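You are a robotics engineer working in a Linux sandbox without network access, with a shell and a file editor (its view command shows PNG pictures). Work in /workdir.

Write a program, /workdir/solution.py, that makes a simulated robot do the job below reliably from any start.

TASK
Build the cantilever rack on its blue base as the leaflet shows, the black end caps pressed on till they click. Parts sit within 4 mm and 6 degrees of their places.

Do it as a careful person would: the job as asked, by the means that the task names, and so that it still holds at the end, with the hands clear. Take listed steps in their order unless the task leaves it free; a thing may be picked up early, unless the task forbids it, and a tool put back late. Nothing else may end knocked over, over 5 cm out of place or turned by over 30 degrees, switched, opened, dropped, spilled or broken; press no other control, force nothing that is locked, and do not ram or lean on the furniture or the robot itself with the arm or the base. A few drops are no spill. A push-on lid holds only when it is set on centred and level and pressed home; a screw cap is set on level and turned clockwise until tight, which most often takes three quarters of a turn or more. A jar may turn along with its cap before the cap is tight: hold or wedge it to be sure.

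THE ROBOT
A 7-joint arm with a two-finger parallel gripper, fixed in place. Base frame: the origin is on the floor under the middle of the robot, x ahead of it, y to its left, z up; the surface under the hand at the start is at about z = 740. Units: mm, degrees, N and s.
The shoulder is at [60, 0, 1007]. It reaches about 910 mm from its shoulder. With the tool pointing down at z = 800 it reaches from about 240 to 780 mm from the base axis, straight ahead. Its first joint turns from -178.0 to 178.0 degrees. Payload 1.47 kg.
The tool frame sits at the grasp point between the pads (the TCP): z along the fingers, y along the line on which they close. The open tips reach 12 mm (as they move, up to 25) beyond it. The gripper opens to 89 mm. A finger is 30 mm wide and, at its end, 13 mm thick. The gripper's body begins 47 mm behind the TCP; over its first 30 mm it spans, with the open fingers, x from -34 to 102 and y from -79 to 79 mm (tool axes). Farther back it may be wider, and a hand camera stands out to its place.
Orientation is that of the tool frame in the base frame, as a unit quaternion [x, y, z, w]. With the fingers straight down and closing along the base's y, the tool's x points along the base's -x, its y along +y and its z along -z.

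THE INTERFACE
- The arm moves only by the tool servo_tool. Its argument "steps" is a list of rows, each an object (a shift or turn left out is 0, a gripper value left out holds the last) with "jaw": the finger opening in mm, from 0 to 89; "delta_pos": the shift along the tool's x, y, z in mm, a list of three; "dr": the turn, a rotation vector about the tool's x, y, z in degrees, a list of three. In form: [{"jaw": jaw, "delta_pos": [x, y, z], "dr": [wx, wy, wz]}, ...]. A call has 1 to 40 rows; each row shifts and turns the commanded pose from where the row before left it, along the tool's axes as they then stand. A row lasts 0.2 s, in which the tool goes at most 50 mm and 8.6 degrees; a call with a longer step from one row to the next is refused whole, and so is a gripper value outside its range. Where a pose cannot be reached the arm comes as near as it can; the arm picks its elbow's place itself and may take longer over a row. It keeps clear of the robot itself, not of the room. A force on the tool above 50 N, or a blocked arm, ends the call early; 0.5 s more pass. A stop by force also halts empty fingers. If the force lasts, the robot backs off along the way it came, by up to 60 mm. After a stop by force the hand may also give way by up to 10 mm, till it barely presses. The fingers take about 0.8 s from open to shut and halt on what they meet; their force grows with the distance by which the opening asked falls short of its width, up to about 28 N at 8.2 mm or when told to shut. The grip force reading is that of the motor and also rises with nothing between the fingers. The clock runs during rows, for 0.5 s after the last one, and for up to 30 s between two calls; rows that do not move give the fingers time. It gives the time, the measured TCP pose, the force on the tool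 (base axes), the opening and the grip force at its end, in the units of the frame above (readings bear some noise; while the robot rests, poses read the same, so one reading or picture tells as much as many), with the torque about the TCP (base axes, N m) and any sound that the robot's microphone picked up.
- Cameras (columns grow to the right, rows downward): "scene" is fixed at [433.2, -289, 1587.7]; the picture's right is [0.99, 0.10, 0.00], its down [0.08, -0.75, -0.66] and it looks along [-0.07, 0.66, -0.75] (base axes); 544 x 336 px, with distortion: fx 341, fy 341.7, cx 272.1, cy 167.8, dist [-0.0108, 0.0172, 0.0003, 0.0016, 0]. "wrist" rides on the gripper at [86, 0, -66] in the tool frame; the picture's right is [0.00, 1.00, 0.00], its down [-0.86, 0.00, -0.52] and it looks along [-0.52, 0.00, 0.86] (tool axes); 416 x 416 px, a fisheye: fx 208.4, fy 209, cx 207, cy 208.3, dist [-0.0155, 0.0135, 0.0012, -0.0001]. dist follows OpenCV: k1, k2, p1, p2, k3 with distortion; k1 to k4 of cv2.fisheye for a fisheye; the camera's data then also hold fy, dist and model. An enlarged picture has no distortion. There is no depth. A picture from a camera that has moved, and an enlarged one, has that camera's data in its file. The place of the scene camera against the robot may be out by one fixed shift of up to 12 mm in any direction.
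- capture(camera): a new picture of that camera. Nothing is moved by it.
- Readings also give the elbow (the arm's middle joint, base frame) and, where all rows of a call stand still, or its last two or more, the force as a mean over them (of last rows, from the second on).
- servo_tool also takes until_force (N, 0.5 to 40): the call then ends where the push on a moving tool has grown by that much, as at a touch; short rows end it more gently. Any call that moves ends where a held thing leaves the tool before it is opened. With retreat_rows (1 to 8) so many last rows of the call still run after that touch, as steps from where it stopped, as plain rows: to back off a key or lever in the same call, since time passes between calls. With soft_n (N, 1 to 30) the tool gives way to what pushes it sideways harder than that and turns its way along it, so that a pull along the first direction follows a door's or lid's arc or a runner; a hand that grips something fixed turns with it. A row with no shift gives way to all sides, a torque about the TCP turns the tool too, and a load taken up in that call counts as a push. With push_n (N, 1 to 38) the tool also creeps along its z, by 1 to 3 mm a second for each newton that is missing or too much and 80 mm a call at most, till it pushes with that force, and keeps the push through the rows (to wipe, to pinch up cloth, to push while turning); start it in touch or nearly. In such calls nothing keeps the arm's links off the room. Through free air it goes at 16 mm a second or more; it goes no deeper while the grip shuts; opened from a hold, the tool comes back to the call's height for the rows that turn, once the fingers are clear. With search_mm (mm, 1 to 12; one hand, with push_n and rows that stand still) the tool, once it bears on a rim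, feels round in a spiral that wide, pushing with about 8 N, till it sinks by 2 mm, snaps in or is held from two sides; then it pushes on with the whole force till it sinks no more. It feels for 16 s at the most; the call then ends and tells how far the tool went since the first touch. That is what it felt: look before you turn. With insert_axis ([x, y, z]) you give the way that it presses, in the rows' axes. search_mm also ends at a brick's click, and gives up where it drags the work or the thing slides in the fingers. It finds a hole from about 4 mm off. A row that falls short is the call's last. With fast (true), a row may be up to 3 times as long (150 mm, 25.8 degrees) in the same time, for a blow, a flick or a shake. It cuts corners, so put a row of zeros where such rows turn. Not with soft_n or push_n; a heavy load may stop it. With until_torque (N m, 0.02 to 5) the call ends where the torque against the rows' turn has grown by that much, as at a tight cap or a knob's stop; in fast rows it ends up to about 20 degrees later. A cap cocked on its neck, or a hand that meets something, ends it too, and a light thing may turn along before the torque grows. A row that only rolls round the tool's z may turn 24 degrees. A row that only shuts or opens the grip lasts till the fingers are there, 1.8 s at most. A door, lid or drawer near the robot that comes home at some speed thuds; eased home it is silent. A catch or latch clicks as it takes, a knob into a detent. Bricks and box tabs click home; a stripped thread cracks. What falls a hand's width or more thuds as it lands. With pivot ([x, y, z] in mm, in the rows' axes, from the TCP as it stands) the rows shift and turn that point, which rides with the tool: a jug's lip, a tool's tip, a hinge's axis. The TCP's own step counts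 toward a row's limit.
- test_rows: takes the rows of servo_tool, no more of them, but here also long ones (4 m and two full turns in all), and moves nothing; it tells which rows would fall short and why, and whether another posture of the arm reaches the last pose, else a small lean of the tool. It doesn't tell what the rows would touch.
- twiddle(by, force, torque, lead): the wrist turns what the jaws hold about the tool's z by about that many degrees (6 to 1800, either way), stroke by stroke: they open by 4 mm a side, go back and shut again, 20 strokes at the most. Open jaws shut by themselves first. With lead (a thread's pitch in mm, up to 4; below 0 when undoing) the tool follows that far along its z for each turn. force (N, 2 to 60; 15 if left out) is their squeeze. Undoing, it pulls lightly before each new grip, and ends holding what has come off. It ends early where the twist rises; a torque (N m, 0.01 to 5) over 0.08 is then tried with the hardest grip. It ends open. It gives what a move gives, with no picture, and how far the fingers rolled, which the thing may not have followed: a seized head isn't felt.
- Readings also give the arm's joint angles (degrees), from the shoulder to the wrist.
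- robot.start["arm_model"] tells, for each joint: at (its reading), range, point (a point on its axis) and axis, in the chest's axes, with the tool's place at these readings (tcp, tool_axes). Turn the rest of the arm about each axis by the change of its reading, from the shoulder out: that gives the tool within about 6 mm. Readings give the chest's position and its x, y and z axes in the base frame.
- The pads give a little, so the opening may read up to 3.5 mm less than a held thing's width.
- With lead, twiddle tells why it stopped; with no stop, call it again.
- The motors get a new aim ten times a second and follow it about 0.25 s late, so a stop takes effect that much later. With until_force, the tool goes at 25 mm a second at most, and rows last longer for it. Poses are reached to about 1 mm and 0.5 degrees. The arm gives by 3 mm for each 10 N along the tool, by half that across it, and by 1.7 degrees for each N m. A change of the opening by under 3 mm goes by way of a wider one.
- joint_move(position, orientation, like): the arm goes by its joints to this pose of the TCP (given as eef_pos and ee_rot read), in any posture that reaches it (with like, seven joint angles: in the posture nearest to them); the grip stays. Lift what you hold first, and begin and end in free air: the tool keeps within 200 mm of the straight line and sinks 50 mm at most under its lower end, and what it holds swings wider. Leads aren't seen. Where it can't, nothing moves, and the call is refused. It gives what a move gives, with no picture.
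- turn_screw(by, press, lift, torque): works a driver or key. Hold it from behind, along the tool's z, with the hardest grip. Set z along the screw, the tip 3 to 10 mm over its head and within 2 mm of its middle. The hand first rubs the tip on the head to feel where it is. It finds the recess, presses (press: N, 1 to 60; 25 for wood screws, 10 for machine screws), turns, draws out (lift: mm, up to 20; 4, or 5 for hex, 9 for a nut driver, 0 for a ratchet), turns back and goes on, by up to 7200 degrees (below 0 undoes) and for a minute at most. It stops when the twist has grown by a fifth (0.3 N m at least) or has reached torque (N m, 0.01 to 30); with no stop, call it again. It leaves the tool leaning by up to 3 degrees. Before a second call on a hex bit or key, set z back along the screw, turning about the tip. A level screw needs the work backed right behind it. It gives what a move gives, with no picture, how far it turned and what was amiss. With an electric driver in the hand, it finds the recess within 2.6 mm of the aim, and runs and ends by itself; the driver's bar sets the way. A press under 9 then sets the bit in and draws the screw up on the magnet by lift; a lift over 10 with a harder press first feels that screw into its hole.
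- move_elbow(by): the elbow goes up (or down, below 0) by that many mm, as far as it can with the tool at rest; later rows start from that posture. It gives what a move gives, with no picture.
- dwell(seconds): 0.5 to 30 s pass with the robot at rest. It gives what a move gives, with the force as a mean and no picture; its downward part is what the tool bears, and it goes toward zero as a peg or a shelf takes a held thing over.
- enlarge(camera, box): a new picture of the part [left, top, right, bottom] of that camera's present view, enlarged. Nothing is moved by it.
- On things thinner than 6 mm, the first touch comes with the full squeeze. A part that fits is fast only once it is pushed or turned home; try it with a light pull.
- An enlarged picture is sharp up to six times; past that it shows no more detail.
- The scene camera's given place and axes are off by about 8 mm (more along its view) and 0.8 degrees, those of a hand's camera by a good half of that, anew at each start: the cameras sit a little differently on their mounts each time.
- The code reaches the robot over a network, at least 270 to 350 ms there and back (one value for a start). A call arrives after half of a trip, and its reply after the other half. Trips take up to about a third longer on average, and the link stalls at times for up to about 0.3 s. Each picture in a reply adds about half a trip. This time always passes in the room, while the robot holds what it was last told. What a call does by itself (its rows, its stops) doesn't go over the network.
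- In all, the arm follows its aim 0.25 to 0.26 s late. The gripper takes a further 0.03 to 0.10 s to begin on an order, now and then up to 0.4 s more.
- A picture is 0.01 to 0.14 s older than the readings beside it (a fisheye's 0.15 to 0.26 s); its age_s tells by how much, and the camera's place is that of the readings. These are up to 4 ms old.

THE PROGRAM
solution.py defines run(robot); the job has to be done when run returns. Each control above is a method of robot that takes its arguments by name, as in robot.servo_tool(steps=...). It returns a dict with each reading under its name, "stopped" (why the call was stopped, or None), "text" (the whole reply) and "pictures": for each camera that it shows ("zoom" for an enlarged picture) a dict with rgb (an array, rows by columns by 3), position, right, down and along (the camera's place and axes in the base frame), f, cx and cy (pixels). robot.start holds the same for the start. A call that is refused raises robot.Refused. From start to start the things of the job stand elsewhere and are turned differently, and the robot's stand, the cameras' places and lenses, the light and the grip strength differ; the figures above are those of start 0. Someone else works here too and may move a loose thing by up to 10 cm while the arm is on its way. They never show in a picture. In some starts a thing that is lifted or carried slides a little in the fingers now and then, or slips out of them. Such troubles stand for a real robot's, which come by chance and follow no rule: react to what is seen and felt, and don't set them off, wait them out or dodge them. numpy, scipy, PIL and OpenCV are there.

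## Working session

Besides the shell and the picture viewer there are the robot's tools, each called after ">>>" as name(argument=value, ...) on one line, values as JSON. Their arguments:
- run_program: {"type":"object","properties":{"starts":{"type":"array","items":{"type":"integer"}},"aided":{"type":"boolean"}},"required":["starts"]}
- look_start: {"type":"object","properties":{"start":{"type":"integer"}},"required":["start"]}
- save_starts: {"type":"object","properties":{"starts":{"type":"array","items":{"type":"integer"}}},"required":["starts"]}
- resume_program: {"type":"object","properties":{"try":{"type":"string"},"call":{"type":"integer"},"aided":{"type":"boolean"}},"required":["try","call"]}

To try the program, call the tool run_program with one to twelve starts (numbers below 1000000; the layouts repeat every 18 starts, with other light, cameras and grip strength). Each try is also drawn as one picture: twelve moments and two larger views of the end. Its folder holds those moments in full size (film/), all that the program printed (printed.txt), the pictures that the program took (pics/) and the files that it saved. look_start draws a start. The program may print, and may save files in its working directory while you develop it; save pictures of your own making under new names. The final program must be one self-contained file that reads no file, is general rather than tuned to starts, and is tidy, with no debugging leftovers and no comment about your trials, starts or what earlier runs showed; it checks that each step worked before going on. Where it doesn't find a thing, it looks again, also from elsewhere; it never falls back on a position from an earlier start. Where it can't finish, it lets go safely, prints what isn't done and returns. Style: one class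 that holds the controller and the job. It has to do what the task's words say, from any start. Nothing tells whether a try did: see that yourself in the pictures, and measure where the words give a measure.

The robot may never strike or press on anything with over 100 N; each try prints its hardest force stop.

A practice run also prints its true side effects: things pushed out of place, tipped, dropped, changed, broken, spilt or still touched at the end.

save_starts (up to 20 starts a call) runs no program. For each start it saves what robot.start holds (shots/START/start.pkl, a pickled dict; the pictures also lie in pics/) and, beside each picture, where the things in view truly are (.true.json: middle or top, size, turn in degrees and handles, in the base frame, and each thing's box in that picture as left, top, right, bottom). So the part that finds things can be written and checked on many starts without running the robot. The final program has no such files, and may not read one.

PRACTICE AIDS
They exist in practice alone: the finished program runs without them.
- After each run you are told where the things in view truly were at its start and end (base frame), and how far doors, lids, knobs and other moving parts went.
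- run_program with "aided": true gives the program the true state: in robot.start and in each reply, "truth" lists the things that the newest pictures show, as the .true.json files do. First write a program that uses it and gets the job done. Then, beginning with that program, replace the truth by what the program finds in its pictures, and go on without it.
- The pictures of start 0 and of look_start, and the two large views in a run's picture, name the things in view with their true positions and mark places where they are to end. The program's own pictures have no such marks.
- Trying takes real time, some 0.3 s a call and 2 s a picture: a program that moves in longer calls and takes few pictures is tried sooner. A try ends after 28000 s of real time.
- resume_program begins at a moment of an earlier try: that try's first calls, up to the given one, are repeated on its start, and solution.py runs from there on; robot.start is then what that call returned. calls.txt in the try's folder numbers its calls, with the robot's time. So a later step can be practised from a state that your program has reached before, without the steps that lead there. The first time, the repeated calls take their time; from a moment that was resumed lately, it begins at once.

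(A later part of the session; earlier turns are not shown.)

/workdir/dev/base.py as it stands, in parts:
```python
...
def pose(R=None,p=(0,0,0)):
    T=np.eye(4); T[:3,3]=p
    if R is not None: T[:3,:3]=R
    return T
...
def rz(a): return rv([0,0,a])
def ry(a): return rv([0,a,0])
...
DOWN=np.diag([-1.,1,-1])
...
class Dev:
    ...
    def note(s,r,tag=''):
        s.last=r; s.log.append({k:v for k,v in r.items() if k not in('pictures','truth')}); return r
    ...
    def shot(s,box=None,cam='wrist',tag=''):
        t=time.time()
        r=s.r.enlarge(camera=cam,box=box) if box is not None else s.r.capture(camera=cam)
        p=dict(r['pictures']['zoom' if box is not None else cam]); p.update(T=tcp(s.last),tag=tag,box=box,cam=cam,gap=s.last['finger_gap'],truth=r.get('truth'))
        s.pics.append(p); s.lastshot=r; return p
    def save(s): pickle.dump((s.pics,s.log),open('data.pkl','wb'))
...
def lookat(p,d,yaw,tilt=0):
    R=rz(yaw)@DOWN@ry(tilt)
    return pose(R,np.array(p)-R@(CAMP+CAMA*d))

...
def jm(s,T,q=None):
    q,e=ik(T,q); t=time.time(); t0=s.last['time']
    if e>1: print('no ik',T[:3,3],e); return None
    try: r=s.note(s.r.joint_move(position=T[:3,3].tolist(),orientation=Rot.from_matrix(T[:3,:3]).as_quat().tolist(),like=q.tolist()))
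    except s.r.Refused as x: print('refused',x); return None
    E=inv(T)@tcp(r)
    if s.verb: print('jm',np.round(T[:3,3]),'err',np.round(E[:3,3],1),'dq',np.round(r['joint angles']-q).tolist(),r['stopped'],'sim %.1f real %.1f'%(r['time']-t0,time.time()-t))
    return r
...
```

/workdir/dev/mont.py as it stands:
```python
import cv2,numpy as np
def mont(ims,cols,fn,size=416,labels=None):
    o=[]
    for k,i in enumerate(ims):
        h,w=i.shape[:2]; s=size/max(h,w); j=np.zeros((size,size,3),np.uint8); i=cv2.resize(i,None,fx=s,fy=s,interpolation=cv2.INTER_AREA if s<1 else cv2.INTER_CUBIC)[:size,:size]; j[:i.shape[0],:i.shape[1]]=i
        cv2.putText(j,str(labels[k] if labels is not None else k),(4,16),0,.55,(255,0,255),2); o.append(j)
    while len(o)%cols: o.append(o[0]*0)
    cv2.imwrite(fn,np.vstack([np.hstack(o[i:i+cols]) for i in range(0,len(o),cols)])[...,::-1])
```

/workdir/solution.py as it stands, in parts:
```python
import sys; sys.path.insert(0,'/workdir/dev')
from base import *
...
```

>>> run_program(starts=[14])

```text
start 14: the program ran to its end; ended at 311 s after 187 calls; force stops 0; side effects: none; picture: runs/005_start14/film.png
truly, at the start (base frame, mm): blue rack base middle [332.0, 305.0, 771.0], turned -44.0 degrees; blue upright middle [545.0, 24.0, 860.0], turned 130.0 degrees; blue upright middle [503.0, -52.0, 860.0], turned 133.0 degrees; orange arm middle [152.0, 504.0, 774.0], turned -179.0 degrees; yellow stop pin middle [494.0, 242.0, 759.0], turned -50.0 degrees; orange arm middle [243.0, 232.0, 750.0], turned 44.0 degrees; yellow stop pin middle [673.0, 106.0, 759.0], turned 100.0 degrees; orange arm middle [276.0, 461.0, 755.0], turned 117.0 degrees; yellow stop pin middle [647.0, 463.0, 759.0],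 turned -18.0 degrees; orange arm middle [207.0, 605.0, 774.0], turned -44.0 degrees; yellow stop pin middle [750.0, 375.0, 759.0], turned -28.0 degrees; orange arm middle [124.0, 658.0, 750.0], turned 106.0 degrees; yellow stop pin middle [420.0, 36.0, 759.0], turned 5.0 degrees; orange arm middle [50.0, 450.0, 759.0], turned 1.0 degrees; yellow stop pin middle [346.0, 117.0, 759.0], turned -37.0 degrees; green back tie middle [462.0, 390.0, 762.0], turned -29.0 degrees
truly, at the end (base frame, mm): blue rack base middle [332.0, 305.0, 771.0], turned -44.0 degrees; blue upright middle [545.0, 24.0, 860.0], turned 130.0 degrees; blue upright middle [503.0, -52.0, 860.0], turned 133.0 degrees; orange arm middle [152.0, 504.0, 774.0], turned -179.0 degrees; yellow stop pin middle [494.0, 242.0, 759.0], turned -50.0 degrees; orange arm middle [243.0, 232.0, 750.0], turned 44.0 degrees; yellow stop pin middle [673.0, 106.0, 759.0], turned 100.0 degrees; orange arm middle [276.0, 461.0, 755.0], turned 117.0 degrees; yellow stop pin middle [647.0, 463.0, 759.0], turned -18.0 degrees; orange arm middle [207.0, 605.0, 774.0], turned -44.0 degrees; yellow stop pin middle [750.0, 375.0, 759.0], turned -28.0 degrees; orange arm middle [124.0, 658.0, 750.0], turned 106.0 degrees; yellow stop pin middle [420.0, 36.0, 759.0], turned 5.0 degrees; orange arm middle [50.0, 450.0, 759.0], turned 1.0 degrees; yellow stop pin middle [346.0, 117.0, 759.0], turned -37.0 degrees; green back tie middle [462.0, 390.0, 762.0], turned -29.0 degrees
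r [ 0.2  0.3 -0.4] [0.07 0.15 0.23] F [-0.4, 0.2, -0.4] None sim 1.0 real 0.7 []
go [ 340.  300. 1050.] err [ 0.2  0.3 -0.3] [ 0.11  0.04 -0.24] F [0.0, -0.1, -0.4] None sim 1.1 real 0.7 []
dwell 46.7 [ 0.17  0.27 -0.3 ] [ 0.11  0.04 -0.24] [0.1, -0.5, -0.6]
go [ 380.  250. 1050.] err [-0.3  0.2  0.2] [-0.02  0.26 -0.16] F [0.2, 0.3, -0.3] None sim 1.4 real 1.0 []
go 48.1 [-0.26  0.15  0.2 ] [-0.02  0.26 -0.16] [0.2, 0.3, -0.3]
dwell 49.5 [-0.25  0.37 -1.  ] [-0.11  0.2  -0.1 ] [0.0, 0.2, -0.3]
dwell 50.8 [-0.25  0.37 -1.  ] [-0.11  0.2  -0.1 ] [0.3, 0.2, 0.6]
dwell 52.1 [-0.25  0.37 -1.  ] [-0.11  0.2  -0.1 ] [-0.5, -0.4, 0.8]
go [ 380.  250. 1050.] err [-0.4  0.1  0.2] [-0.11  0.2  -0.1 ] F [-0.1, -0.1, -0.1] None sim 1.1 real 0.8 []
go [ 380.  250. 1050.] err [ 0.6 -0.8 -0.4] [ 0.02 -0.26 -0.1 ] F [0.8, -0.3, 0.2] None sim 1.0 real 0.8 []
go [ 380.  250. 1050.] err [-0.1  0.9  1.2] [ 0.11 -0.2  -0.  ] F [-0.4, -0.5, -0.2] None sim 1.0 real 0.8 []
go [ 380.  250. 1050.] err [-0.8 -0.4 -1. ] [-0.19  0.55 -0.  ] F [0.2, -1.1, -0.3] None sim 1.0 real 0.9 []
dwell 58.2 [-0.7  -0.41 -0.4 ] [-0.23  0.4  -0.  ] [-0.1, -0.2, 0.7]
jm [ 407.  380. 1013.] err [ 0.4 -0.1  0.2] dq [-1.0, 0.0, 1.0, -0.0, -0.0, -0.0, -0.0] None sim 1.6 real 1.3
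jm [ 431.  269. 1013.] err [-0.1  0.5  0.1] dq [5.0, -0.0, -5.0, 0.0, -0.0, -0.0, 0.0] None sim 2.6 real 1.8
jm [ 296.  404. 1013.] err [ 0.6 -0.3  0.3] dq [-7.0, -0.0, 7.0, 0.0, 0.0, -0.0, -0.0] None sim 3.6 real 2.3
jm [ 353.  248. 1027.] err [-0.2  0.1 -0.2] dq [2.0, 0.0, -1.0, -0.0, -0.0, 0.0, 0.0] None sim 4.9 real 3.3
jm [ 275.  326. 1027.] err [ 0.5  0.1 -0.1] dq [0.0, 0.0, 0.0, -0.0, 0.0, 0.0, 0.0] None sim 6.0 real 3.9
jm [ 308.  281. 1032.] err [0.4 0.6 0.2] dq [-1.0, -0.0, 1.0, 0.0, 1.0, -0.0, -1.0] None sim 3.9 real 2.5
jm [463. 436. 961.] err [ 0.3  0.4 -0.2] dq [-1.0, -0.0, 2.0, 0.0, -1.0, -0.0, 0.0] None sim 3.8 real 3.6
jm [451. 163. 961.] err [ 0.2  0.1 -0.5] dq [6.0, -0.0, -6.0, 0.0, -0.0, -0.0, 0.0] None sim 3.1 real 3.4
jm [ 354.  279. 1032.] err [ 0.1 -0.5 -0.6] dq [0.0, -0.0, -0.0, 0.0, 0.0, -0.0, -0.0] None sim 4.8 real 4.6
no ik [128.27 701.91 847.03] 44.50303291450768
no ik [664.65 476.92 835.25] 95.42559525029303
no ik [639.96 484.34 835.25] 50.14104016815267
no ik [666.12 451.18 835.25] 50.14104016815164
no ik [348.31 110.61 820.86] 30.602567264676917
no ik [ 671.39  -14.   1128.49] 38.506499616355704
no ik [ 631.18 -141.73 1114.77] 23.117553503628812
no ik [ 631.18  113.73 1114.77] 17.317664323532707
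```

```bash
cd /workdir; cut -c1-150 runs/005*/printed.txt; python3 -c "
import sys,pickle;sys.path.insert(0,'dev');from mont import *
P,L=pickle.load(open('runs/005_start14/data.pkl','rb'))
print([(i,p['tag']) for i,p in enumerate(P)])
ids=[0,5,9,10,15,16,17,21,22,23,27,28,33,34,39,40,45,47,48,49,50,51,53,54,55]
ids=[i for i in ids if i<len(P)]
mont([P[i]['rgb'] for i in ids],5,'/tmp/a.png',380,ids)
"
```

```text
jm [ 350.  300. 1080.] err [-0.5 -0.2 -0.2] dq [-5.0, -0.0, 5.0, 0.0, 1.0, -0.0, -1.0] None sim 4.2 real 2.7
jm 4.2 [-0.47 -0.17 -0.2 ] [-0.15  0.21 -0.28] [0.3, 0.8, 0.5]
dwell 5.5 [-0.38 -0.14 -0.1 ] [-0.25  0.07 -0.28] [-0.8, 0.2, -1.0]
dwell 6.8 [-0.38 -0.14 -0.1 ] [-0.25  0.07 -0.28] [-0.5, 0.2, -0.7]
dwell 8.1 [-0.38 -0.14 -0.1 ] [-0.25  0.07 -0.28] [-0.2, 0.3, -0.1]
dwell 9.4 [-0.38 -0.14 -0.1 ] [-0.25  0.07 -0.28] [0.4, 0.4, -0.2]
still 10.5 [-0.38 -0.14 -0.1 ] [-0.25  0.07 -0.28] [0.1, 0.4, 0.1]
still 11.5 [-0.38 -0.14 -0.1 ] [-0.25  0.07 -0.28] [0.4, 0.8, -0.7]
still 12.5 [-0.38 -0.14 -0.1 ] [-0.25  0.07 -0.28] [-0.5, -0.3, 0.3]
still 13.7 [-0.38 -0.14 -0.1 ] [-0.25  0.07 -0.28] [-1.3, -0.4, 0.3]
x.3 14.7 [-0.28 -0.1  -0.1 ] [-0.25  0.07 -0.28] [-0.4, -0.5, -0.1]
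x.3 15.7 [-0.38 -0.14 -0.1 ] [-0.25  0.07 -0.28] [0.2, -0.2, 0.1]
x.3 16.8 [0.81 0.4  0.1 ] [-0.25  0.07 -0.28] [-0.2, -0.4, -0.1]
x.3 17.8 [0.81 0.4  0.1 ] [-0.25  0.07 -0.28] [0.3, -0.3, -0.3]
x.3 18.9 [ 2.15 -0.07  0.  ] [-0.25  0.07 -0.28] [0.8, 0.8, 0.9]
x.3 19.9 [ 2.02 -0.01  0.  ] [-0.25  0.07 -0.28] [0.7, 0.5, 0.7]
y-1 20.9 [ 2.46 -0.91  0.  ] [-0.25  0.07 -0.28] [-0.1, -0.2, -0.4]
y-1 22.0 [ 1.97 -2.48 -0.1 ] [-0.25  0.07 -0.28] [0.7, 0.1, 0.6]
y-1 23.0 [ 2.56 -3.54  0.1 ] [-0.25  0.07 -0.28] [-0.7, -0.7, 0.5]
y-1 24.1 [ 2.53 -3.44  0.  ] [-0.25  0.07 -0.28] [-0.2, 0.2, -0.3]
go [ 300.  350. 1050.] err [0.1 0.3 0.1] [ 0.06 -0.34  0.19] F [0.6, 1.4, -0.1] None sim 1.2 real 0.8 []
go 25.3 [0.12 0.26 0.1 ] [ 0.06 -0.34  0.19] [0.6, 1.4, -0.1]
dwell 26.6 [0.12 0.26 0.1 ] [ 0.17 -0.32  0.19] [-0.1, 0.4, 1.0]
dwell 27.9 [0.12 0.26 0.1 ] [ 0.17 -0.32  0.19] [0.5, -0.3, -0.4]
dwell 29.2 [0.12 0.26 0.1 ] [ 0.17 -0.32  0.19] [-0.2, 0.7, -0.6]
go [ 300.  350. 1050.] err [ 0.5 -0.9  0.3] [-0.15  0.21  0.19] F [-0.3, 0.1, 0.1] None sim 1.1 real 0.8 []
go [ 300.  350. 1050.] err [-0.3  0.3  0.2] [-0.15  0.21  0.19] F [0.4, -0.8, 0.4] None sim 1.1 real 0.7 []
go [ 300.  350. 1050.] err [-1.1 -0.2  0. ] [ 0.06 -0.34 -0.28] F [0.2, 0.0, 0.2] None sim 1.0 real 0.7 []
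go [ 300.  350. 1050.] err [-0.   0.3 -0.8] [ 0.32  0.17 -0.04] F [-0.2, -0.3, 0.4] None sim 1.0 real 0.7 []
dwell 35.2 [ 0.12  0.26 -0.9 ] [ 0.34  0.06 -0.04] [-0.2, 0.2, 0.4]
go [ 340.  300. 1050.] err [ 0.6 -0.8  0.6] [ 0.25 -0.03  0.01] F [0.1, -0.2, -0.4] None sim 1.5 real 0.9 []
go 36.7 [ 0.57 -0.83  0.6 ] [ 0.25 -0.03  0.01] [0.1, -0.2, -0.4]
dwell 38.0 [ 0.67 -1.27  0.8 ] [0.11 0.04 0.23] [0.9, 0.4, -0.1]
dwell 39.3 [ 0.61 -1.19  0.8 ] [0.11 0.04 0.23] [0.0, 0.5, 0.2]
dwell 40.6 [ 0.67 -1.27  0.8 ] [0.11 0.04 0.23] [0.1, 0.8, -0.9]
go [ 340.  300. 1050.] err [-1.1  0.7 -0.2] [ 0.11  0.04 -0.35] F [0.2, 0.0, -0.3] None sim 1.1 real 0.8 []
go [ 340.  300. 1050.] err [ 0.7 -1.1 -0.3] [-0.35 -0.37  0.23] F [0.4, 1.0, -0.6] None sim 1.1 real 0.8 []
go [ 340.  300. 1050.] err [ 0.2  0.3 -0.4] [0.07 0.15 0.23] F [-0.4, 0.2, -0.4] None sim 1.0 real 0.7 []
go [ 340.  300. 1050.] err [ 0.2  0.3 -0.3] [ 0.11  0.04 -0.24] F [0.0, -0.1, -0.4] None sim 1.1 real 0.7 []
dwell 46.7 [ 0.17  0.27 -0.3 ] [ 0.11  0.04 -0.24] [0.1, -0.5, -0.6]
go [ 380.  250. 1050.] err [-0.3  0.2  0.2] [-0.02  0.26 -0.16] F [0.2, 0.3, -0.3] None sim 1.4 real 1.0 []
go 48.1 [-0.26  0.15  0.2 ] [-0.02  0.26 -0.16] [0.2, 0.3, -0.3]
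dwell 49.5 [-0.25  0.37 -1.  ] [-0.11  0.2  -0.1 ] [0.0, 0.2, -0.3]
dwell 50.8 [-0.25  0.37 -1.  ] [-0.11  0.2  -0.1 ] [0.3, 0.2, 0.6]
dwell 52.1 [-0.25  0.37 -1.  ] [-0.11  0.2  -0.1 ] [-0.5, -0.4, 0.8]
go [ 380.  250. 1050.] err [-0.4  0.1  0.2] [-0.11  0.2  -0.1 ] F [-0.1, -0.1, -0.1] None sim 1.1 real 0.8 []
go [ 380.  250. 1050.] err [ 0.6 -0.8 -0.4] [ 0.02 -0.26 -0.1 ] F [0.8, -0.3, 0.2] None sim 1.0 real 0.8 []
go [ 380.  250. 1050.] err [-0.1  0.9  1.2] [ 0.11 -0.2  -0.  ] F [-0.4, -0.5, -0.2] None sim 1.0 real 0.8 []
go [ 380.  250. 1050.] err [-0.8 -0.4 -1. ] [-0.19  0.55 -0.  ] F [0.2, -1.1, -0.3] None sim 1.0 real 0.9 []
dwell 58.2 [-0.7  -0.41 -0.4 ] [-0.23  0.4  -0.  ] [-0.1, -0.2, 0.7]
jm [ 407.  380. 1013.] err [ 0.4 -0.1  0.2] dq [-1.0, 0.0, 1.0, -0.0, -0.0, -0.0, -0.0] None sim 1.6 real 1.3
jm [ 431.  269. 1013.] err [-0.1  0.5  0.1] dq [5.0, -0.0, -5.0, 0.0, -0.0, -0.0, 0.0] None sim 2.6 real 1.8
jm [ 296.  404. 1013.] err [ 0.6 -0.3  0.3] dq [-7.0, -0.0, 7.0, 0.0, 0.0, -0.0, -0.0] None sim 3.6 real 2.3
jm [ 353.  248. 1027.] err [-0.2  0.1 -0.2] dq [2.0, 0.0, -1.0, -0.0, -0.0, 0.0, 0.0] None sim 4.9 real 3.3
jm [ 275.  326. 1027.] err [ 0.5  0.1 -0.1] dq [0.0, 0.0, 0.0, -0.0, 0.0, 0.0, 0.0] None sim 6.0 real 3.9
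jm [ 308.  281. 1032.] err [0.4 0.6 0.2] dq [-1.0, -0.0, 1.0, 0.0, 1.0, -0.0, -1.0] None sim 3.9 real 2.5
jm [463. 436. 961.] err [ 0.3  0.4 -0.2] dq [-1.0, -0.0, 2.0, 0.0, -1.0, -0.0, 0.0] None sim 3.8 real 3.6
jm [451. 163. 961.] err [ 0.2  0.1 -0.5] dq [6.0, -0.0, -6.0, 0.0, -0.0, -0.0, 0.0] None sim 3.1 real 3.4
jm [ 354.  279. 1032.] err [ 0.1 -0.5 -0.6] dq [0.0, -0.0, -0.0, 0.0, 0.0, -0.0, -0.0] None sim 4.8 real 4.6
no ik [128.27 701.91 847.03] 44.50303291450768
no ik [664.65 476.92 835.25] 95.42559525029303
no ik [639.96 484.34 835.25] 50.14104016815267
no ik [666.12 451.18 835.25] 50.14104016815164
no ik [348.31 110.61 820.86] 30.602567264676917
no ik [ 671.39  -14.   1128.49] 38.506499616355704
no ik [ 631.18 -141.73 1114.77] 23.117553503628812
no ik [ 631.18  113.73 1114.77] 17.317664323532707
[(0, 'base'), (1, 'base'), (2, 'base'), (3, 'base'), (4, 'base'), (5, 'base'), (6, 'base'), (7, 'base'), (8, 'base'), (9, 'spig'), (10, 'spig'), (11, 'spig'), (12, 'spig'), (13, 'spig'), (14, 'spig'), (15, 'arm'), (16, 'arm'), (17, 'arm'), (18, 'arm'), (19, 'arm'), (20, 'arms'), (21, 'arms'), (22, 'arms'), (23, 'arms'), (24, 'arms'), (25, 'arms'), (26, 'tie'), (27, 'tie'), (28, 'tie'), (29, 'tie'), (30, 'tie'), (31, 'tie'), (32, 'pin'), (33, 'pin'), (34, 'pin'), (35, 'cap'), (36, 'cap'), (37, 'cap'), (38, 'cap'), (39, 'cap'), (40, 'up'), (41, 'up'), (42, 'up'), (43, 'up'), (44, 'up'), (45, 'up'), (46, 'up'), (47, 'up'), (48, 'up'), (49, 'up')]
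```

View /tmp/a.png

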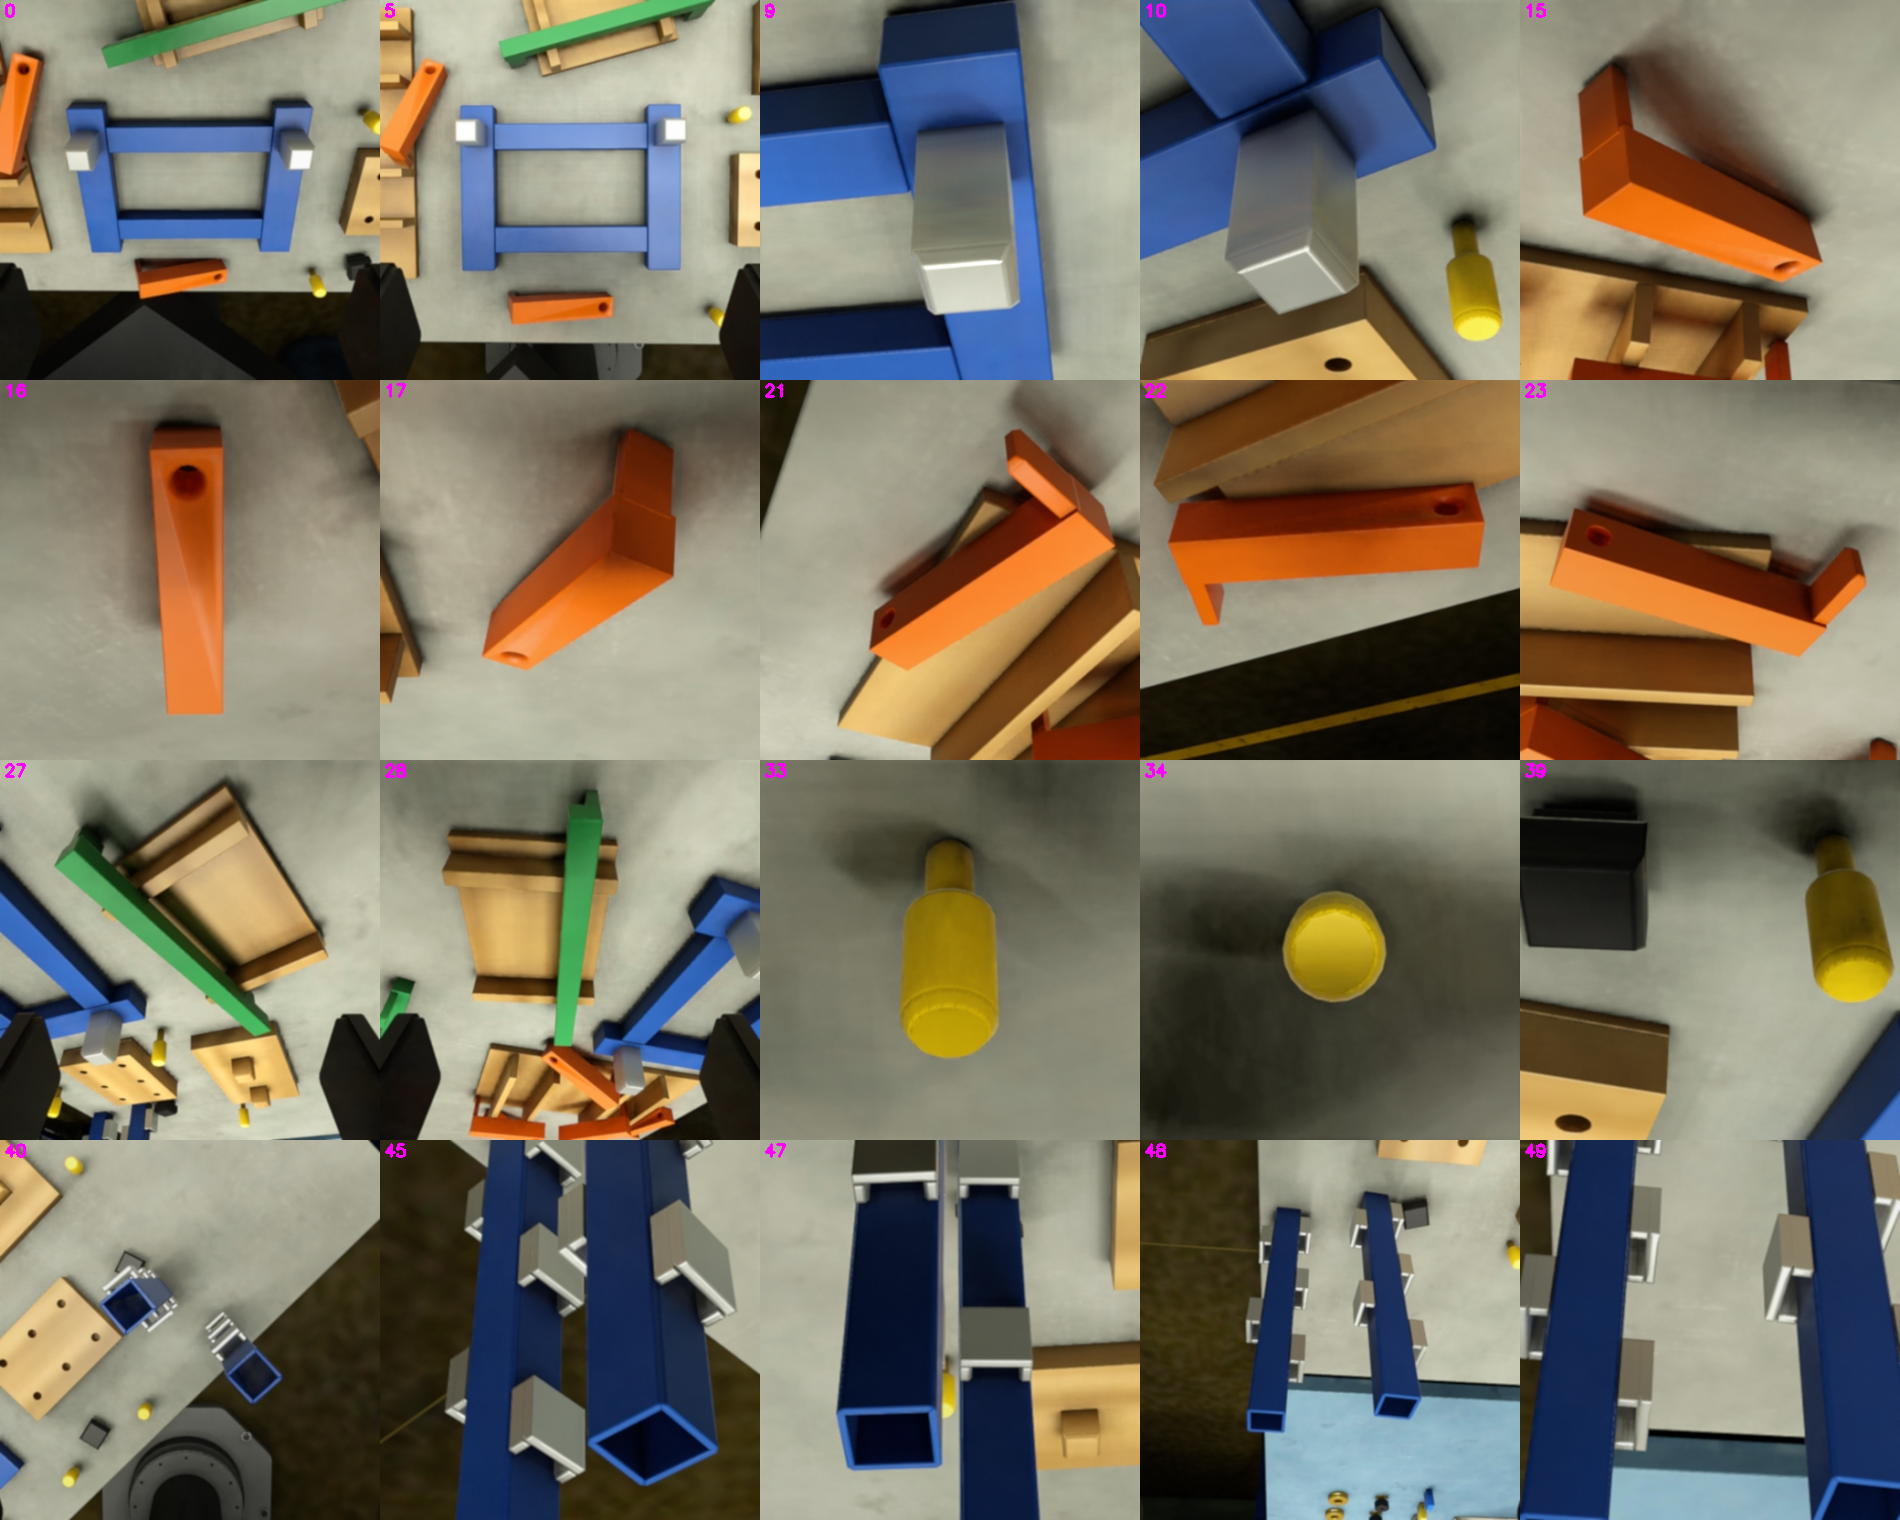

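```bash
cd /workdir; cat > /tmp/t.py <<'E'
import sys,pickle;sys.path.insert(0,'dev');from base import *
np.set_printoptions(suppress=True,precision=4,linewidth=170)
P,L=pickle.load(open('runs/005_start14/data.pkl','rb'))
E=np.array([p['T'][:3,3] for p in P])
for ax in range(3):
    g=np.arange(0.7,2.5,0.0002); s=np.abs(np.exp(2j*np.pi*E[:,ax][None]/g[:,None]).mean(1)); k=s.argmax(); print(ax,g[k],s[k],np.angle(np.exp(2j*np.pi*E[:,ax]/g[k]).mean())/2/np.pi)
X=np.array([inv(p['T'])@pose(np.array([p['right'],p['down'],p['along']]).T,p['position']) for p in P])
print(X.mean(0),X.std(0))
C=np.array([pose(np.array([p['right'],p['down'],p['along']]).T,p['position'])@inv(X.mean(0)) for p in P])
for nm,A in (('rv',Rot.from_matrix(C[:,:3,:3]).as_rotvec(degrees=True)),('eul',Rot.from_matrix(C[:,:3,:3]).as_euler('xyz',degrees=True))):
  for ax in range(3):
    g=np.arange(0.25,1,0.0001); s=np.abs(np.exp(2j*np.pi*A[:,ax][None]/g[:,None]).mean(1)); k=s.argmax(); print(nm,ax,g[k],s[k])
E
python3 /tmp/t.py
cat > dev/meas.py <<'E'
# measuring tool: parametric edge fit over many views
import sys,pickle;sys.path.insert(0,'/workdir/dev');from base import *
from scipy.optimize import least_squares
from scipy.ndimage import map_coordinates
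from mont import mont
np.set_printoptions(suppress=True,precision=2,linewidth=170)
def campose(p): return pose(np.array([p['right'],p['down'],p['along']]).T,p['position'])
def P6(x): return pose(rv(x[3:6]),x[:3])
def box(x0,x1,y0,y1,z0,z1): return np.array([[x0,y0,z0],[x1,y1,z1]],float)
def bedges(B,n=12):
    # points, tangents, n1, n2, owner
    pts=[];tan=[];n1=[];n2=[];own=[];I=np.eye(3)
    for k,b in enumerate(B):
        for a in range(3):
            u,v=(a+1)%3,(a+2)%3
            for i in (0,1):
                for j in (0,1):
                    for t in np.linspace(.08,.92,n):
                        p=np.zeros(3);p[a]=b[0,a]+t*(b[1,a]-b[0,a]);p[u]=b[i,u];p[v]=b[j,v]
                        pts.append(p);tan.append(I[a]);n1.append(I[u]*(2*i-1));n2.append(I[v]*(2*j-1));own.append(k)
    return [np.array(x) for x in (pts,tan,n1,n2,own)]
def cast(o,P,B,sh):
    d=P-o; d[np.abs(d)<1e-9]=1e-9; B=np.array(B); a=(B[None,:,0]+sh-o)/d[:,None]; b=(B[None,:,1]-sh-o)/d[:,None]
    t0=np.minimum(a,b).max(2);t1=np.maximum(a,b).min(2); return np.where(t0<t1,t0,np.inf)
def proj(p,C,X,fs=1):
    Y=(X-C[:3,3])@C[:3,:3]; return Y[:,:2]/Y[:,2:]*p['f']*fs+[p['cx'],p['cy']]
def match(p,C,T,B,L,crease,n=12,skip=None):
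    pts,tan,n1,n2,own=bedges(B,n); Cl=inv(T)@C; o=Cl[:3,3]; v=o-pts; v/=np.linalg.norm(v,axis=1)[:,None]
    f1=(v*n1).sum(1);f2=(v*n2).sum(1)
    ok=((f1>0)!=(f2>0))|(crease&(f1>0)&(f2>0)); ok&=(np.abs(f1)>.06)&(np.abs(f2)>.06)
    t=cast(o,pts,B,-.3); t[np.arange(len(pts)),own]=np.inf; ok&=t.min(1)>1
    if skip: ok&=~skip(pts,own)
    uv=proj(p,Cl,pts); d=proj(p,Cl,pts+tan*.1)-uv; d/=np.linalg.norm(d,axis=1)[:,None]; nn=d[:,::-1]*[1,-1]
    h,w=p['rgb'].shape[:2]; ok&=(uv>L+3).all(1)&(uv<np.array([w,h])-L-3).all(1)
    i=np.nonzero(ok)[0]; s=np.arange(-L-1,L+1.01,.25)
    im=np.sqrt(p['rgb'].astype(np.float32)+10)*16
    pr=0
    for k in (-2,-1,0,1,2):
        Q=uv[i,None]+nn[i,None]*s[None,:,None]+k*d[i,None]
        pr=pr+np.stack([map_coordinates(im[...,c],[Q[...,1],Q[...,0]],order=1) for c in range(3)],-1)/5
    g=pr[:,8:]-pr[:,:-8]; g=g-.6*g.mean(2,keepdims=True); g=np.linalg.norm(g,axis=2); s=s[4:-4]
    from scipy.ndimage import gaussian_filter1d
    g=gaussian_filter1d(g,2,axis=1)
    k=g.argmax(1); good=(g.max(1)>6)&(k>0)&(k<len(s)-1) if len(i) else np.zeros(0,bool)
    i=i[good]; return i,uv[i]+nn[i]*s[k[good]][:,None],nn[i]
def fit(views,model,x0,free,mount,Ls=(12,6,4,3,2,2),crease=False,cal=False,n=12,skip=None,verb=True,prior=0.02):
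    x=dict(x0); m=np.array(mount,float)
    def T_of(x): return pose(rz(x['yaw'])@rx(x.get('rx',0))@ry(x.get('ry',0)),[x['x'],x['y'],x['z']])
    for L in Ls:
        M=[match(p,campose(p)@P6(m),T_of(x),model(x),L,crease,n,skip) for p in views]
        def res(v):
            y=dict(x); y.update(zip(free,v)); mm=v[len(free):] if cal else m
            pts=bedges(model(y),n)[0]; T=T_of(y); pts=pts@T[:3,:3].T+T[:3,3]
            return np.concatenate([((proj(p,campose(p)@P6(mm),pts[i],1+mm[6]/100)+mm[7:9]-q)*nn).sum(1) for p,(i,q,nn) in zip(views,M)]+[prior*(v-v0)])
        v0=np.r_[[x[k] for k in free],m[:9] if cal else []]
        if cal and cal<9:
            r=least_squares(lambda v:res(np.r_[v,m[cal:]]),v0[:len(free)+cal],loss='cauchy',f_scale=L/5); r.x=np.r_[r.x,m[cal:]]
        else: r=least_squares(res,v0,loss='cauchy',f_scale=L/5)
        x.update(zip(free,r.x))
        if cal: m=r.x[len(free):]
    if verb: print({k:round(float(x[k]),2) for k in free},m if cal else '','med',np.median(np.abs(r.fun)).round(2),len(r.fun))
    return x,m,T_of(x)
def draw(p,m,T,B,z=2):
    im=cv2.resize(p['rgb'],None,fx=z,fy=z,interpolation=cv2.INTER_CUBIC); pts,tan,n1,n2,own=bedges(B,25); Cl=inv(T)@campose(p)@P6(m)
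    ok=cast(Cl[:3,3],pts,B,.15).min(1)>1
    for u in proj(p,Cl,pts[ok]):
        if abs(u).max()<2000: cv2.circle(im,(int(((u[0]+.5)*z-.5)*8),int(((u[1]+.5)*z-.5)*8)),6,(255,0,255),-1,cv2.LINE_AA,3)
    return im
def ortho(p,m,T,u0,u1,v0,v1,s=8,ax=(0,1),w=0,grid=5):
    # picture resampled on a plane of frame T
    U,V=np.meshgrid(np.arange(u0,u1,1/s),np.arange(v1,v0,-1/s)); X=np.full(U.shape+(3,),float(w)); X[...,ax[0]]=U; X[...,ax[1]]=V
    q=proj(p,inv(T)@campose(p)@P6(m),X.reshape(-1,3)).reshape(U.shape+(2,)).astype(np.float32)
    im=cv2.remap(p['rgb'],q[...,0],q[...,1],cv2.INTER_CUBIC)
    for u in np.arange(np.ceil(u0/grid)*grid,u1,grid):
        for v in np.arange(np.ceil(v0/grid)*grid,v1,grid): cv2.circle(im,(int(round((u-u0)*s)),int(round((v1-v)*s))),1,(255,0,255) if u and v else (0,255,255),-1)
        if round(u/grid)%2==0: cv2.putText(im,'%d'%u,(int((u-u0)*s)-8,10),0,.35,(255,0,0),1)
    for v in np.arange(np.ceil(v0/grid/2)*grid*2,v1,grid*2): cv2.putText(im,'%d'%v,(0,int((v1-v)*s)+3),0,.35,(255,0,0),1)
    return im
E
cat > /tmp/t.py <<'E'
import sys;sys.path.insert(0,'dev');from meas import *
P,L=pickle.load(open('runs/005_start14/data.pkl','rb'))
def base(x):
    return [box(s*x['c']-x['w'],s*x['c']+x['w'],-80,x['l'],0,x['h']) for s in (-1,1)]+[box(-x['c']+x['w'],x['c']-x['w'],x[a+'0'],x[a+'1'],x['z0'],x['z1']) for a in 'fb']
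x0=dict(x=332,y=305,z=740,yaw=-44,c=90,w=16,l=80,h=22,f0=-62,f1=-37,b0=40,b1=65,z0=2,z1=20)
V=P[:15]
x,m,T=fit(V[:9],base,x0,['x','y','z','yaw'],np.zeros(9),Ls=(14,8),cal=6)
x,m,T=fit(V,base,x,list(x0),m,Ls=(10,8,6,4,3,2),cal=6)
x1,m1,T1=fit(V,base,x,list(x0),m,Ls=(3,2,2),cal=9)
pickle.dump((x,m,T),open('/tmp/base.pkl','wb'))
mont([draw(P[i],m,T,base(x)) for i in (1,6,10)],3,'/tmp/a.png',600)
E
python3 /tmp/t.py
```

```text
0 1.707199999999889 0.44682927695911706 0.11233841412380655
1 0.7979999999999892 0.39238679355799333 -0.03815884644179704
2 2.441799999999808 0.48859069204863215 -0.42104902046805515
[[  0.0004  -0.8559  -0.5171  86.3727]
 [  1.       0.0002   0.0005  -0.0629]
 [ -0.0003  -0.5171   0.8559 -66.4604]
 [  0.       0.       0.       1.    ]] [[0.0008 0.0006 0.0009 0.4246]
 [0.     0.0008 0.0009 0.4479]
 [0.001  0.0009 0.0006 0.2335]
 [0.     0.     0.     0.    ]]
rv 0 0.8729999999999314 0.42237155605049786
rv 1 0.2937999999999952 0.4809165951923708
rv 2 0.6753999999999531 0.3879945443004902
eul 0 0.9993999999999175 0.9118150341454243
eul 1 0.9982999999999176 0.6941837863199188
eul 2 0.958199999999922 0.5056931946897043
{'x': 331.19, 'y': 304.46, 'z': 740.39, 'yaw': -44.09} [ 0.44  2.05  0.24 -0.23 -0.12 -0.31  0.    0.    0.  ] med 0.83 1348
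{'x': 331.88, 'y': 305.24, 'z': 742.06, 'yaw': -44.19, 'c': 90.19, 'w': 15.41, 'l': 78.88, 'h': 19.85, 'f0': -62.63, 'f1': -39.69, 'b0': 37.57, 'b1': 61.2, 'z0': -2.36, 'z1': 19.06} [-0.15  2.33  2.76 -0.19 -0.05 -0.21  0.    0.    0.  ] med 0.29 1452
{'x': 331.52, 'y': 304.73, 'z': 741.48, 'yaw': -44.54, 'c': 90.46, 'w': 14.74, 'l': 79.9, 'h': 21.29, 'f0': -61.55, 'f1': -39.36, 'b0': 38.13, 'b1': 62.16, 'z0': -1.59, 'z1': 21.62} [ 1.63  3.53  4.92 -0.1  -1.11  0.11 -0.49 -4.52 -0.5 ] med 0.19 351
```

View /tmp/a.png

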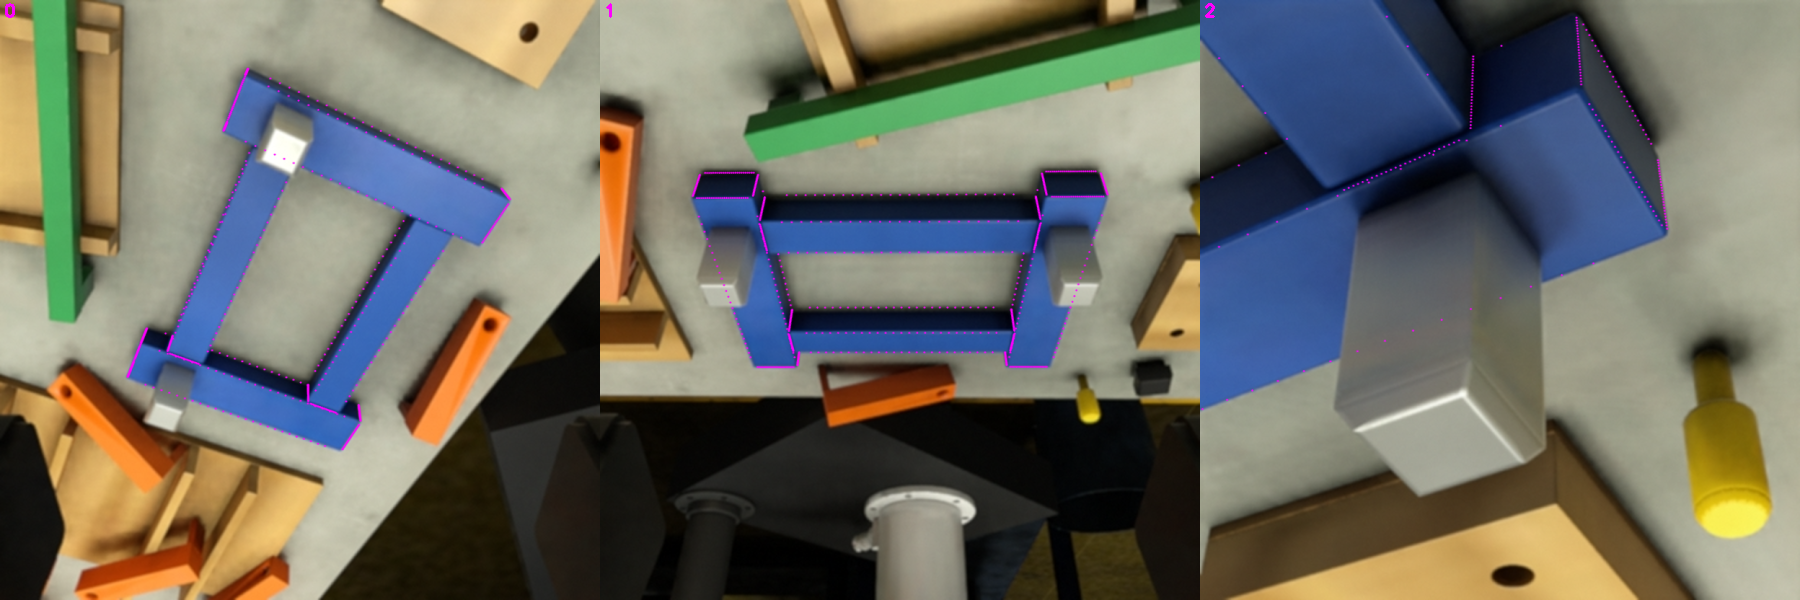

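```bash
cd /workdir; cat > solution.py <<'E'
import sys; sys.path.insert(0,'/workdir/dev')
from base import *
def run(robot):
    d=Dev(robot); d.verb=False
    R=rz(200)@DOWN@ry(31.2); T=lookat([500,110,758],170,200,31.2); d.jm(pose(R,T[:3,3]+[0,0,200])); d.jm(T); c=np.zeros(3)
    def S(v,tag):
        nonlocal c
        rows=[{'delta_pos':(R.T@np.array(x,float)).tolist()} for x in v]; c=c+np.sum(v,0)
        d.note(robot.servo_tool(steps=rows+[{},{}])); p=d.shot([167,168,247,248],tag=tag); p['cmd']=T[:3,3]+c
    S([[0,0,0]],'0');S([[0,0,0]],'0')
    for i in range(10): S([[.3,0,0]],'x')
    for i in range(6): S([[0,-.5,0]],'y')
    rg=np.random.default_rng(0)
    for i in range(6):
        v=np.r_[rg.normal(size=2)*15,20]; S([v,[0,0,0],[0,0,0],-v],'back')
    for i in range(6):
        v=rg.normal(size=2)*15
        d.jm(pose(rz(v[0])@R,T[:3,3]+[*v,40])); d.jm(T); c=np.zeros(3); S([[0,0,0]],'jm')
    d.save()
E
```

```text
(no output)
```

>>> run_program(starts=[14])

```text
start 14: the program ran to its end; ended at 96 s after 74 calls; force stops 0; side effects: none; picture: runs/006_start14/film.png
truly, at the start (base frame, mm): blue rack base middle [332.0, 305.0, 771.0], turned -44.0 degrees; blue upright middle [545.0, 24.0, 860.0], turned 130.0 degrees; blue upright middle [503.0, -52.0, 860.0], turned 133.0 degrees; orange arm middle [152.0, 504.0, 774.0], turned -179.0 degrees; yellow stop pin middle [494.0, 242.0, 759.0], turned -50.0 degrees; orange arm middle [243.0, 232.0, 750.0], turned 44.0 degrees; yellow stop pin middle [673.0, 106.0, 759.0], turned 100.0 degrees; orange arm middle [276.0, 461.0, 755.0], turned 117.0 degrees; yellow stop pin middle [647.0, 463.0, 759.0], turned -18.0 degrees; orange arm middle [207.0, 605.0, 774.0],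 turned -44.0 degrees; yellow stop pin middle [750.0, 375.0, 759.0], turned -28.0 degrees; orange arm middle [124.0, 658.0, 750.0], turned 106.0 degrees; yellow stop pin middle [420.0, 36.0, 759.0], turned 5.0 degrees; orange arm middle [50.0, 450.0, 759.0], turned 1.0 degrees; yellow stop pin middle [346.0, 117.0, 759.0], turned -37.0 degrees; green back tie middle [462.0, 390.0, 762.0], turned -29.0 degrees
truly, at the end (base frame, mm): blue rack base middle [332.0, 305.0, 771.0], turned -44.0 degrees; blue upright middle [644.0, 126.0, 777.0], turned 137.0 degrees; blue upright middle [503.0, -52.0, 860.0], turned 133.0 degrees; orange arm middle [152.0, 504.0, 774.0], turned -179.0 degrees; yellow stop pin middle [494.0, 242.0, 759.0], turned -50.0 degrees; orange arm middle [243.0, 232.0, 750.0], turned 44.0 degrees; yellow stop pin middle [673.0, 106.0, 759.0], turned 100.0 degrees; orange arm middle [276.0, 461.0, 755.0], turned 117.0 degrees; yellow stop pin middle [647.0, 463.0, 759.0], turned -18.0 degrees; orange arm middle [207.0, 605.0, 774.0], turned -44.0 degrees; yellow stop pin middle [750.0, 375.0, 759.0], turned -28.0 degrees; orange arm middle [124.0, 658.0, 750.0], turned 106.0 degrees; yellow stop pin middle [420.0, 36.0, 759.0], turned 5.0 degrees; orange arm middle [50.0, 450.0, 759.0], turned 1.0 degrees; yellow stop pin middle [346.0, 117.0, 759.0], turned -37.0 degrees; green back tie middle [462.0, 390.0, 762.0], turned -29.0 degrees
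```

```bash
cd /workdir; cat > /tmp/t.py <<'E'
import sys,glob;sys.path.insert(0,'dev');from meas import *
P,L=pickle.load(open(sorted(glob.glob('runs/*/data.pkl'))[-1],'rb'))
g=lambda p:cv2.GaussianBlur(p['rgb'].astype(np.float32).mean(2),(0,0),1.5)
C0=campose(P[0]); X=C0[:3,3]+C0[:3,2]*170
for p in P:
    W=np.eye(2,3,dtype=np.float32); s,_=cv2.phaseCorrelate(g(P[0]),g(p),cv2.createHanningWindow((416,416),cv2.CV_32F)); W[:,2]=s
    _,W=cv2.findTransformECC(g(P[0]),g(p),W,cv2.MOTION_EUCLIDEAN)
    u=W@np.array([P[0]['cx'],P[0]['cy'],1])-[p['cx'],p['cy']]; mv=-(C0[:3,:2]@u)*170/p['f']
    C=campose(p); u2=proj(p,C,X[None])[0]-[p['cx'],p['cy']]; mv2=-(C0[:3,:2]@u2)*170/p['f']
    print(p['tag'],'cmd',(p['cmd']-P[0]['cmd'])[:2],'true',mv[:2],'campred',mv2[:2],'cam',(C[:3,3]-C0[:3,3]),'eef',p['T'][:3,3]-p['cmd'],'rot %.2f'%np.degrees(W[1,0]),Rot.from_matrix(C[:3,:3]@C0[:3,:3].T).as_rotvec(degrees=True))
E
python3 /tmp/t.py
```

```text
0 cmd [0. 0.] true [-0. -0.] campred [ 0.01 -0.01] cam [0. 0. 0.] eef [-0.3  0.  -0.3] rot -0.00 [-0. -0. -0.]
0 cmd [0. 0.] true [0.02 0.  ] campred [ 0.01 -0.01] cam [0. 0. 0.] eef [-0.2  0.  -0.2] rot 0.00 [ 0. -0.  0.]
x cmd [0.3 0. ] true [ 1.01 -0.14] campred [ 1.29 -0.22] cam [ 1.2 -0.2  0. ] eef [ 0.8 -0.1  0. ] rot 0.04 [-0.   -0.02 -0.02]
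x cmd [0.6 0. ] true [ 1.03 -0.14] campred [ 1.3  -0.21] cam [ 1.2 -0.2  0. ] eef [ 0.4 -0.1  0.1] rot 0.04 [-0.   -0.03 -0.02]
x cmd [0.9 0. ] true [ 1.02 -0.13] campred [ 1.3  -0.21] cam [ 1.2 -0.2  0. ] eef [ 0.1 -0.1  0.1] rot 0.04 [-0.   -0.03 -0.01]
x cmd [1.2 0. ] true [ 1.02 -0.13] campred [ 1.3  -0.21] cam [ 1.2 -0.2  0. ] eef [-0.2 -0.1  0.1] rot 0.04 [-0.   -0.03 -0.02]
x cmd [1.5 0. ] true [ 1.03 -0.13] campred [ 1.3  -0.21] cam [ 1.2 -0.2  0. ] eef [-0.5 -0.1  0.1] rot 0.03 [-0.   -0.03 -0.01]
x cmd [1.8 0. ] true [ 1.02 -0.12] campred [ 1.3  -0.21] cam [ 1.2 -0.2  0. ] eef [-0.8 -0.1  0.1] rot 0.04 [-0.   -0.03 -0.01]
x cmd [2.1 0. ] true [ 2.   -0.22] campred [ 2.3  -0.45] cam [ 2.2 -0.4 -0.1] eef [-0.2 -0.2 -0.1] rot 0.11 [-0.02 -0.03 -0.02]
x cmd [2.4 0. ] true [ 2.01 -0.22] campred [ 2.31 -0.44] cam [ 2.2 -0.4  0. ] eef [-0.5 -0.2  0. ] rot 0.11 [-0.01 -0.03 -0.02]
x cmd [2.7 0. ] true [ 2.01 -0.22] campred [ 2.31 -0.44] cam [ 2.2 -0.4  0. ] eef [-0.8 -0.2 -0.1] rot 0.11 [-0.01 -0.03 -0.02]
x cmd [3. 0.] true [ 2.96 -0.3 ] campred [ 3.09 -0.32] cam [ 3.  -0.3 -0.1] eef [-0.  -0.3  0.1] rot 0.16 [-0.   -0.03 -0.02]
y cmd [ 3.  -0.5] true [ 2.99 -0.31] campred [ 3.1  -0.31] cam [ 3.  -0.3  0. ] eef [-0.   0.2  0.1] rot 0.17 [-0.   -0.04 -0.02]
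y cmd [ 3. -1.] true [ 2.93 -1.36] campred [ 3.05 -1.45] cam [ 2.9 -1.4  0.2] eef [-0.1 -0.2  0. ] rot 0.14 [-0.01 -0.05 -0.01]
y cmd [ 3.  -1.5] true [ 2.82 -2.35] campred [ 2.85 -2.43] cam [ 2.7 -2.4  0. ] eef [-0.2 -0.7  0. ] rot 0.13 [-0.01 -0.05 -0.  ]
y cmd [ 3. -2.] true [ 2.8  -2.37] campred [ 2.85 -2.43] cam [ 2.7 -2.4  0. ] eef [-0.3 -0.2 -0.1] rot 0.12 [-0.01 -0.05 -0.  ]
y cmd [ 3.  -2.5] true [ 2.73 -3.38] campred [ 2.92 -3.31] cam [ 2.8 -3.3 -0.2] eef [-0.1 -0.7 -0.1] rot 0.09 [ 0.   -0.04 -0.01]
y cmd [ 3. -3.] true [ 2.71 -3.37] campred [ 2.92 -3.31] cam [ 2.8 -3.3 -0.2] eef [-0.2 -0.2 -0.2] rot 0.08 [ 0.   -0.04 -0.01]
back cmd [ 3. -3.] true [ 2.15 -3.59] campred [ 2.2  -3.55] cam [ 1.4 -2.8  0. ] eef [-1.4  0.  -0.2] rot -0.18 [-0.25 -0.26 -0.19]
back cmd [ 3. -3.] true [ 1.76 -4.03] campred [ 1.86 -3.64] cam [ 1.9 -3.5  1.5] eef [-1.3 -0.8  1.5] rot -0.05 [-0.05  0.01  0.04]
back cmd [ 3. -3.] true [ 1.31 -4.09] campred [ 1.62 -4.07] cam [ 2.1 -4.   1.7] eef [-1.5 -1.   1.9] rot 0.07 [-0.04  0.15  0.2 ]
back cmd [ 3. -3.] true [ 0.87 -2.64] campred [ 1.19 -2.58] cam [ 1.6 -2.5  1.8] eef [-1.9  0.4  1.7] rot 0.07 [-0.03  0.13  0.2 ]
back cmd [ 3. -3.] true [ 1.4  -4.78] campred [ 1.42 -4.71] cam [ 1.2 -4.7  0.2] eef [-1.8 -1.6  0.2] rot 0.09 [-0.   -0.07  0.09]
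back cmd [ 3. -3.] true [ 2.69 -3.72] campred [ 2.83 -3.89] cam [ 2.4 -4.   0. ] eef [-0.6 -0.7 -0.2] rot 0.02 [ 0.04 -0.14 -0.07]
jm cmd [0. 0.] true [-0.19 -0.31] campred [-0.28 -0.59] cam [-0.1 -0.4  0.1] eef [-0.2  0.   0.3] rot -0.07 [-0.06  0.06 -0.06]
jm cmd [0. 0.] true [0.4  0.31] campred [0.69 0.39] cam [0.7 0.1 0.5] eef [0.5 0.3 0.1] rot -0.06 [ 0.1   0.   -0.06]
jm cmd [0. 0.] true [0.42 0.31] campred [0.83 0.1 ] cam [ 0.6 -0.1 -0.4] eef [ 0.2  0.3 -0.6] rot -0.08 [ 0.07 -0.08 -0.12]
jm cmd [0. 0.] true [ 0.28 -0.03] campred [ 0.48 -0.39] cam [ 0.1 -0.3  0.2] eef [-0.   0.1  0.3] rot -0.02 [-0.03 -0.13  0.01]
jm cmd [0. 0.] true [-0.03 -0.09] campred [ 0.19 -0.41] cam [-0.2 -0.2  0.2] eef [-0.4  0.2  0.1] rot -0.04 [-0.07 -0.13 -0.  ]
jm cmd [0. 0.] true [0.27 0.02] campred [ 0.62 -0.2 ] cam [ 0.1 -0.5  0.1] eef [ 0.1 -0.1  0.1] rot -0.18 [ 0.1  -0.17 -0.15]
```

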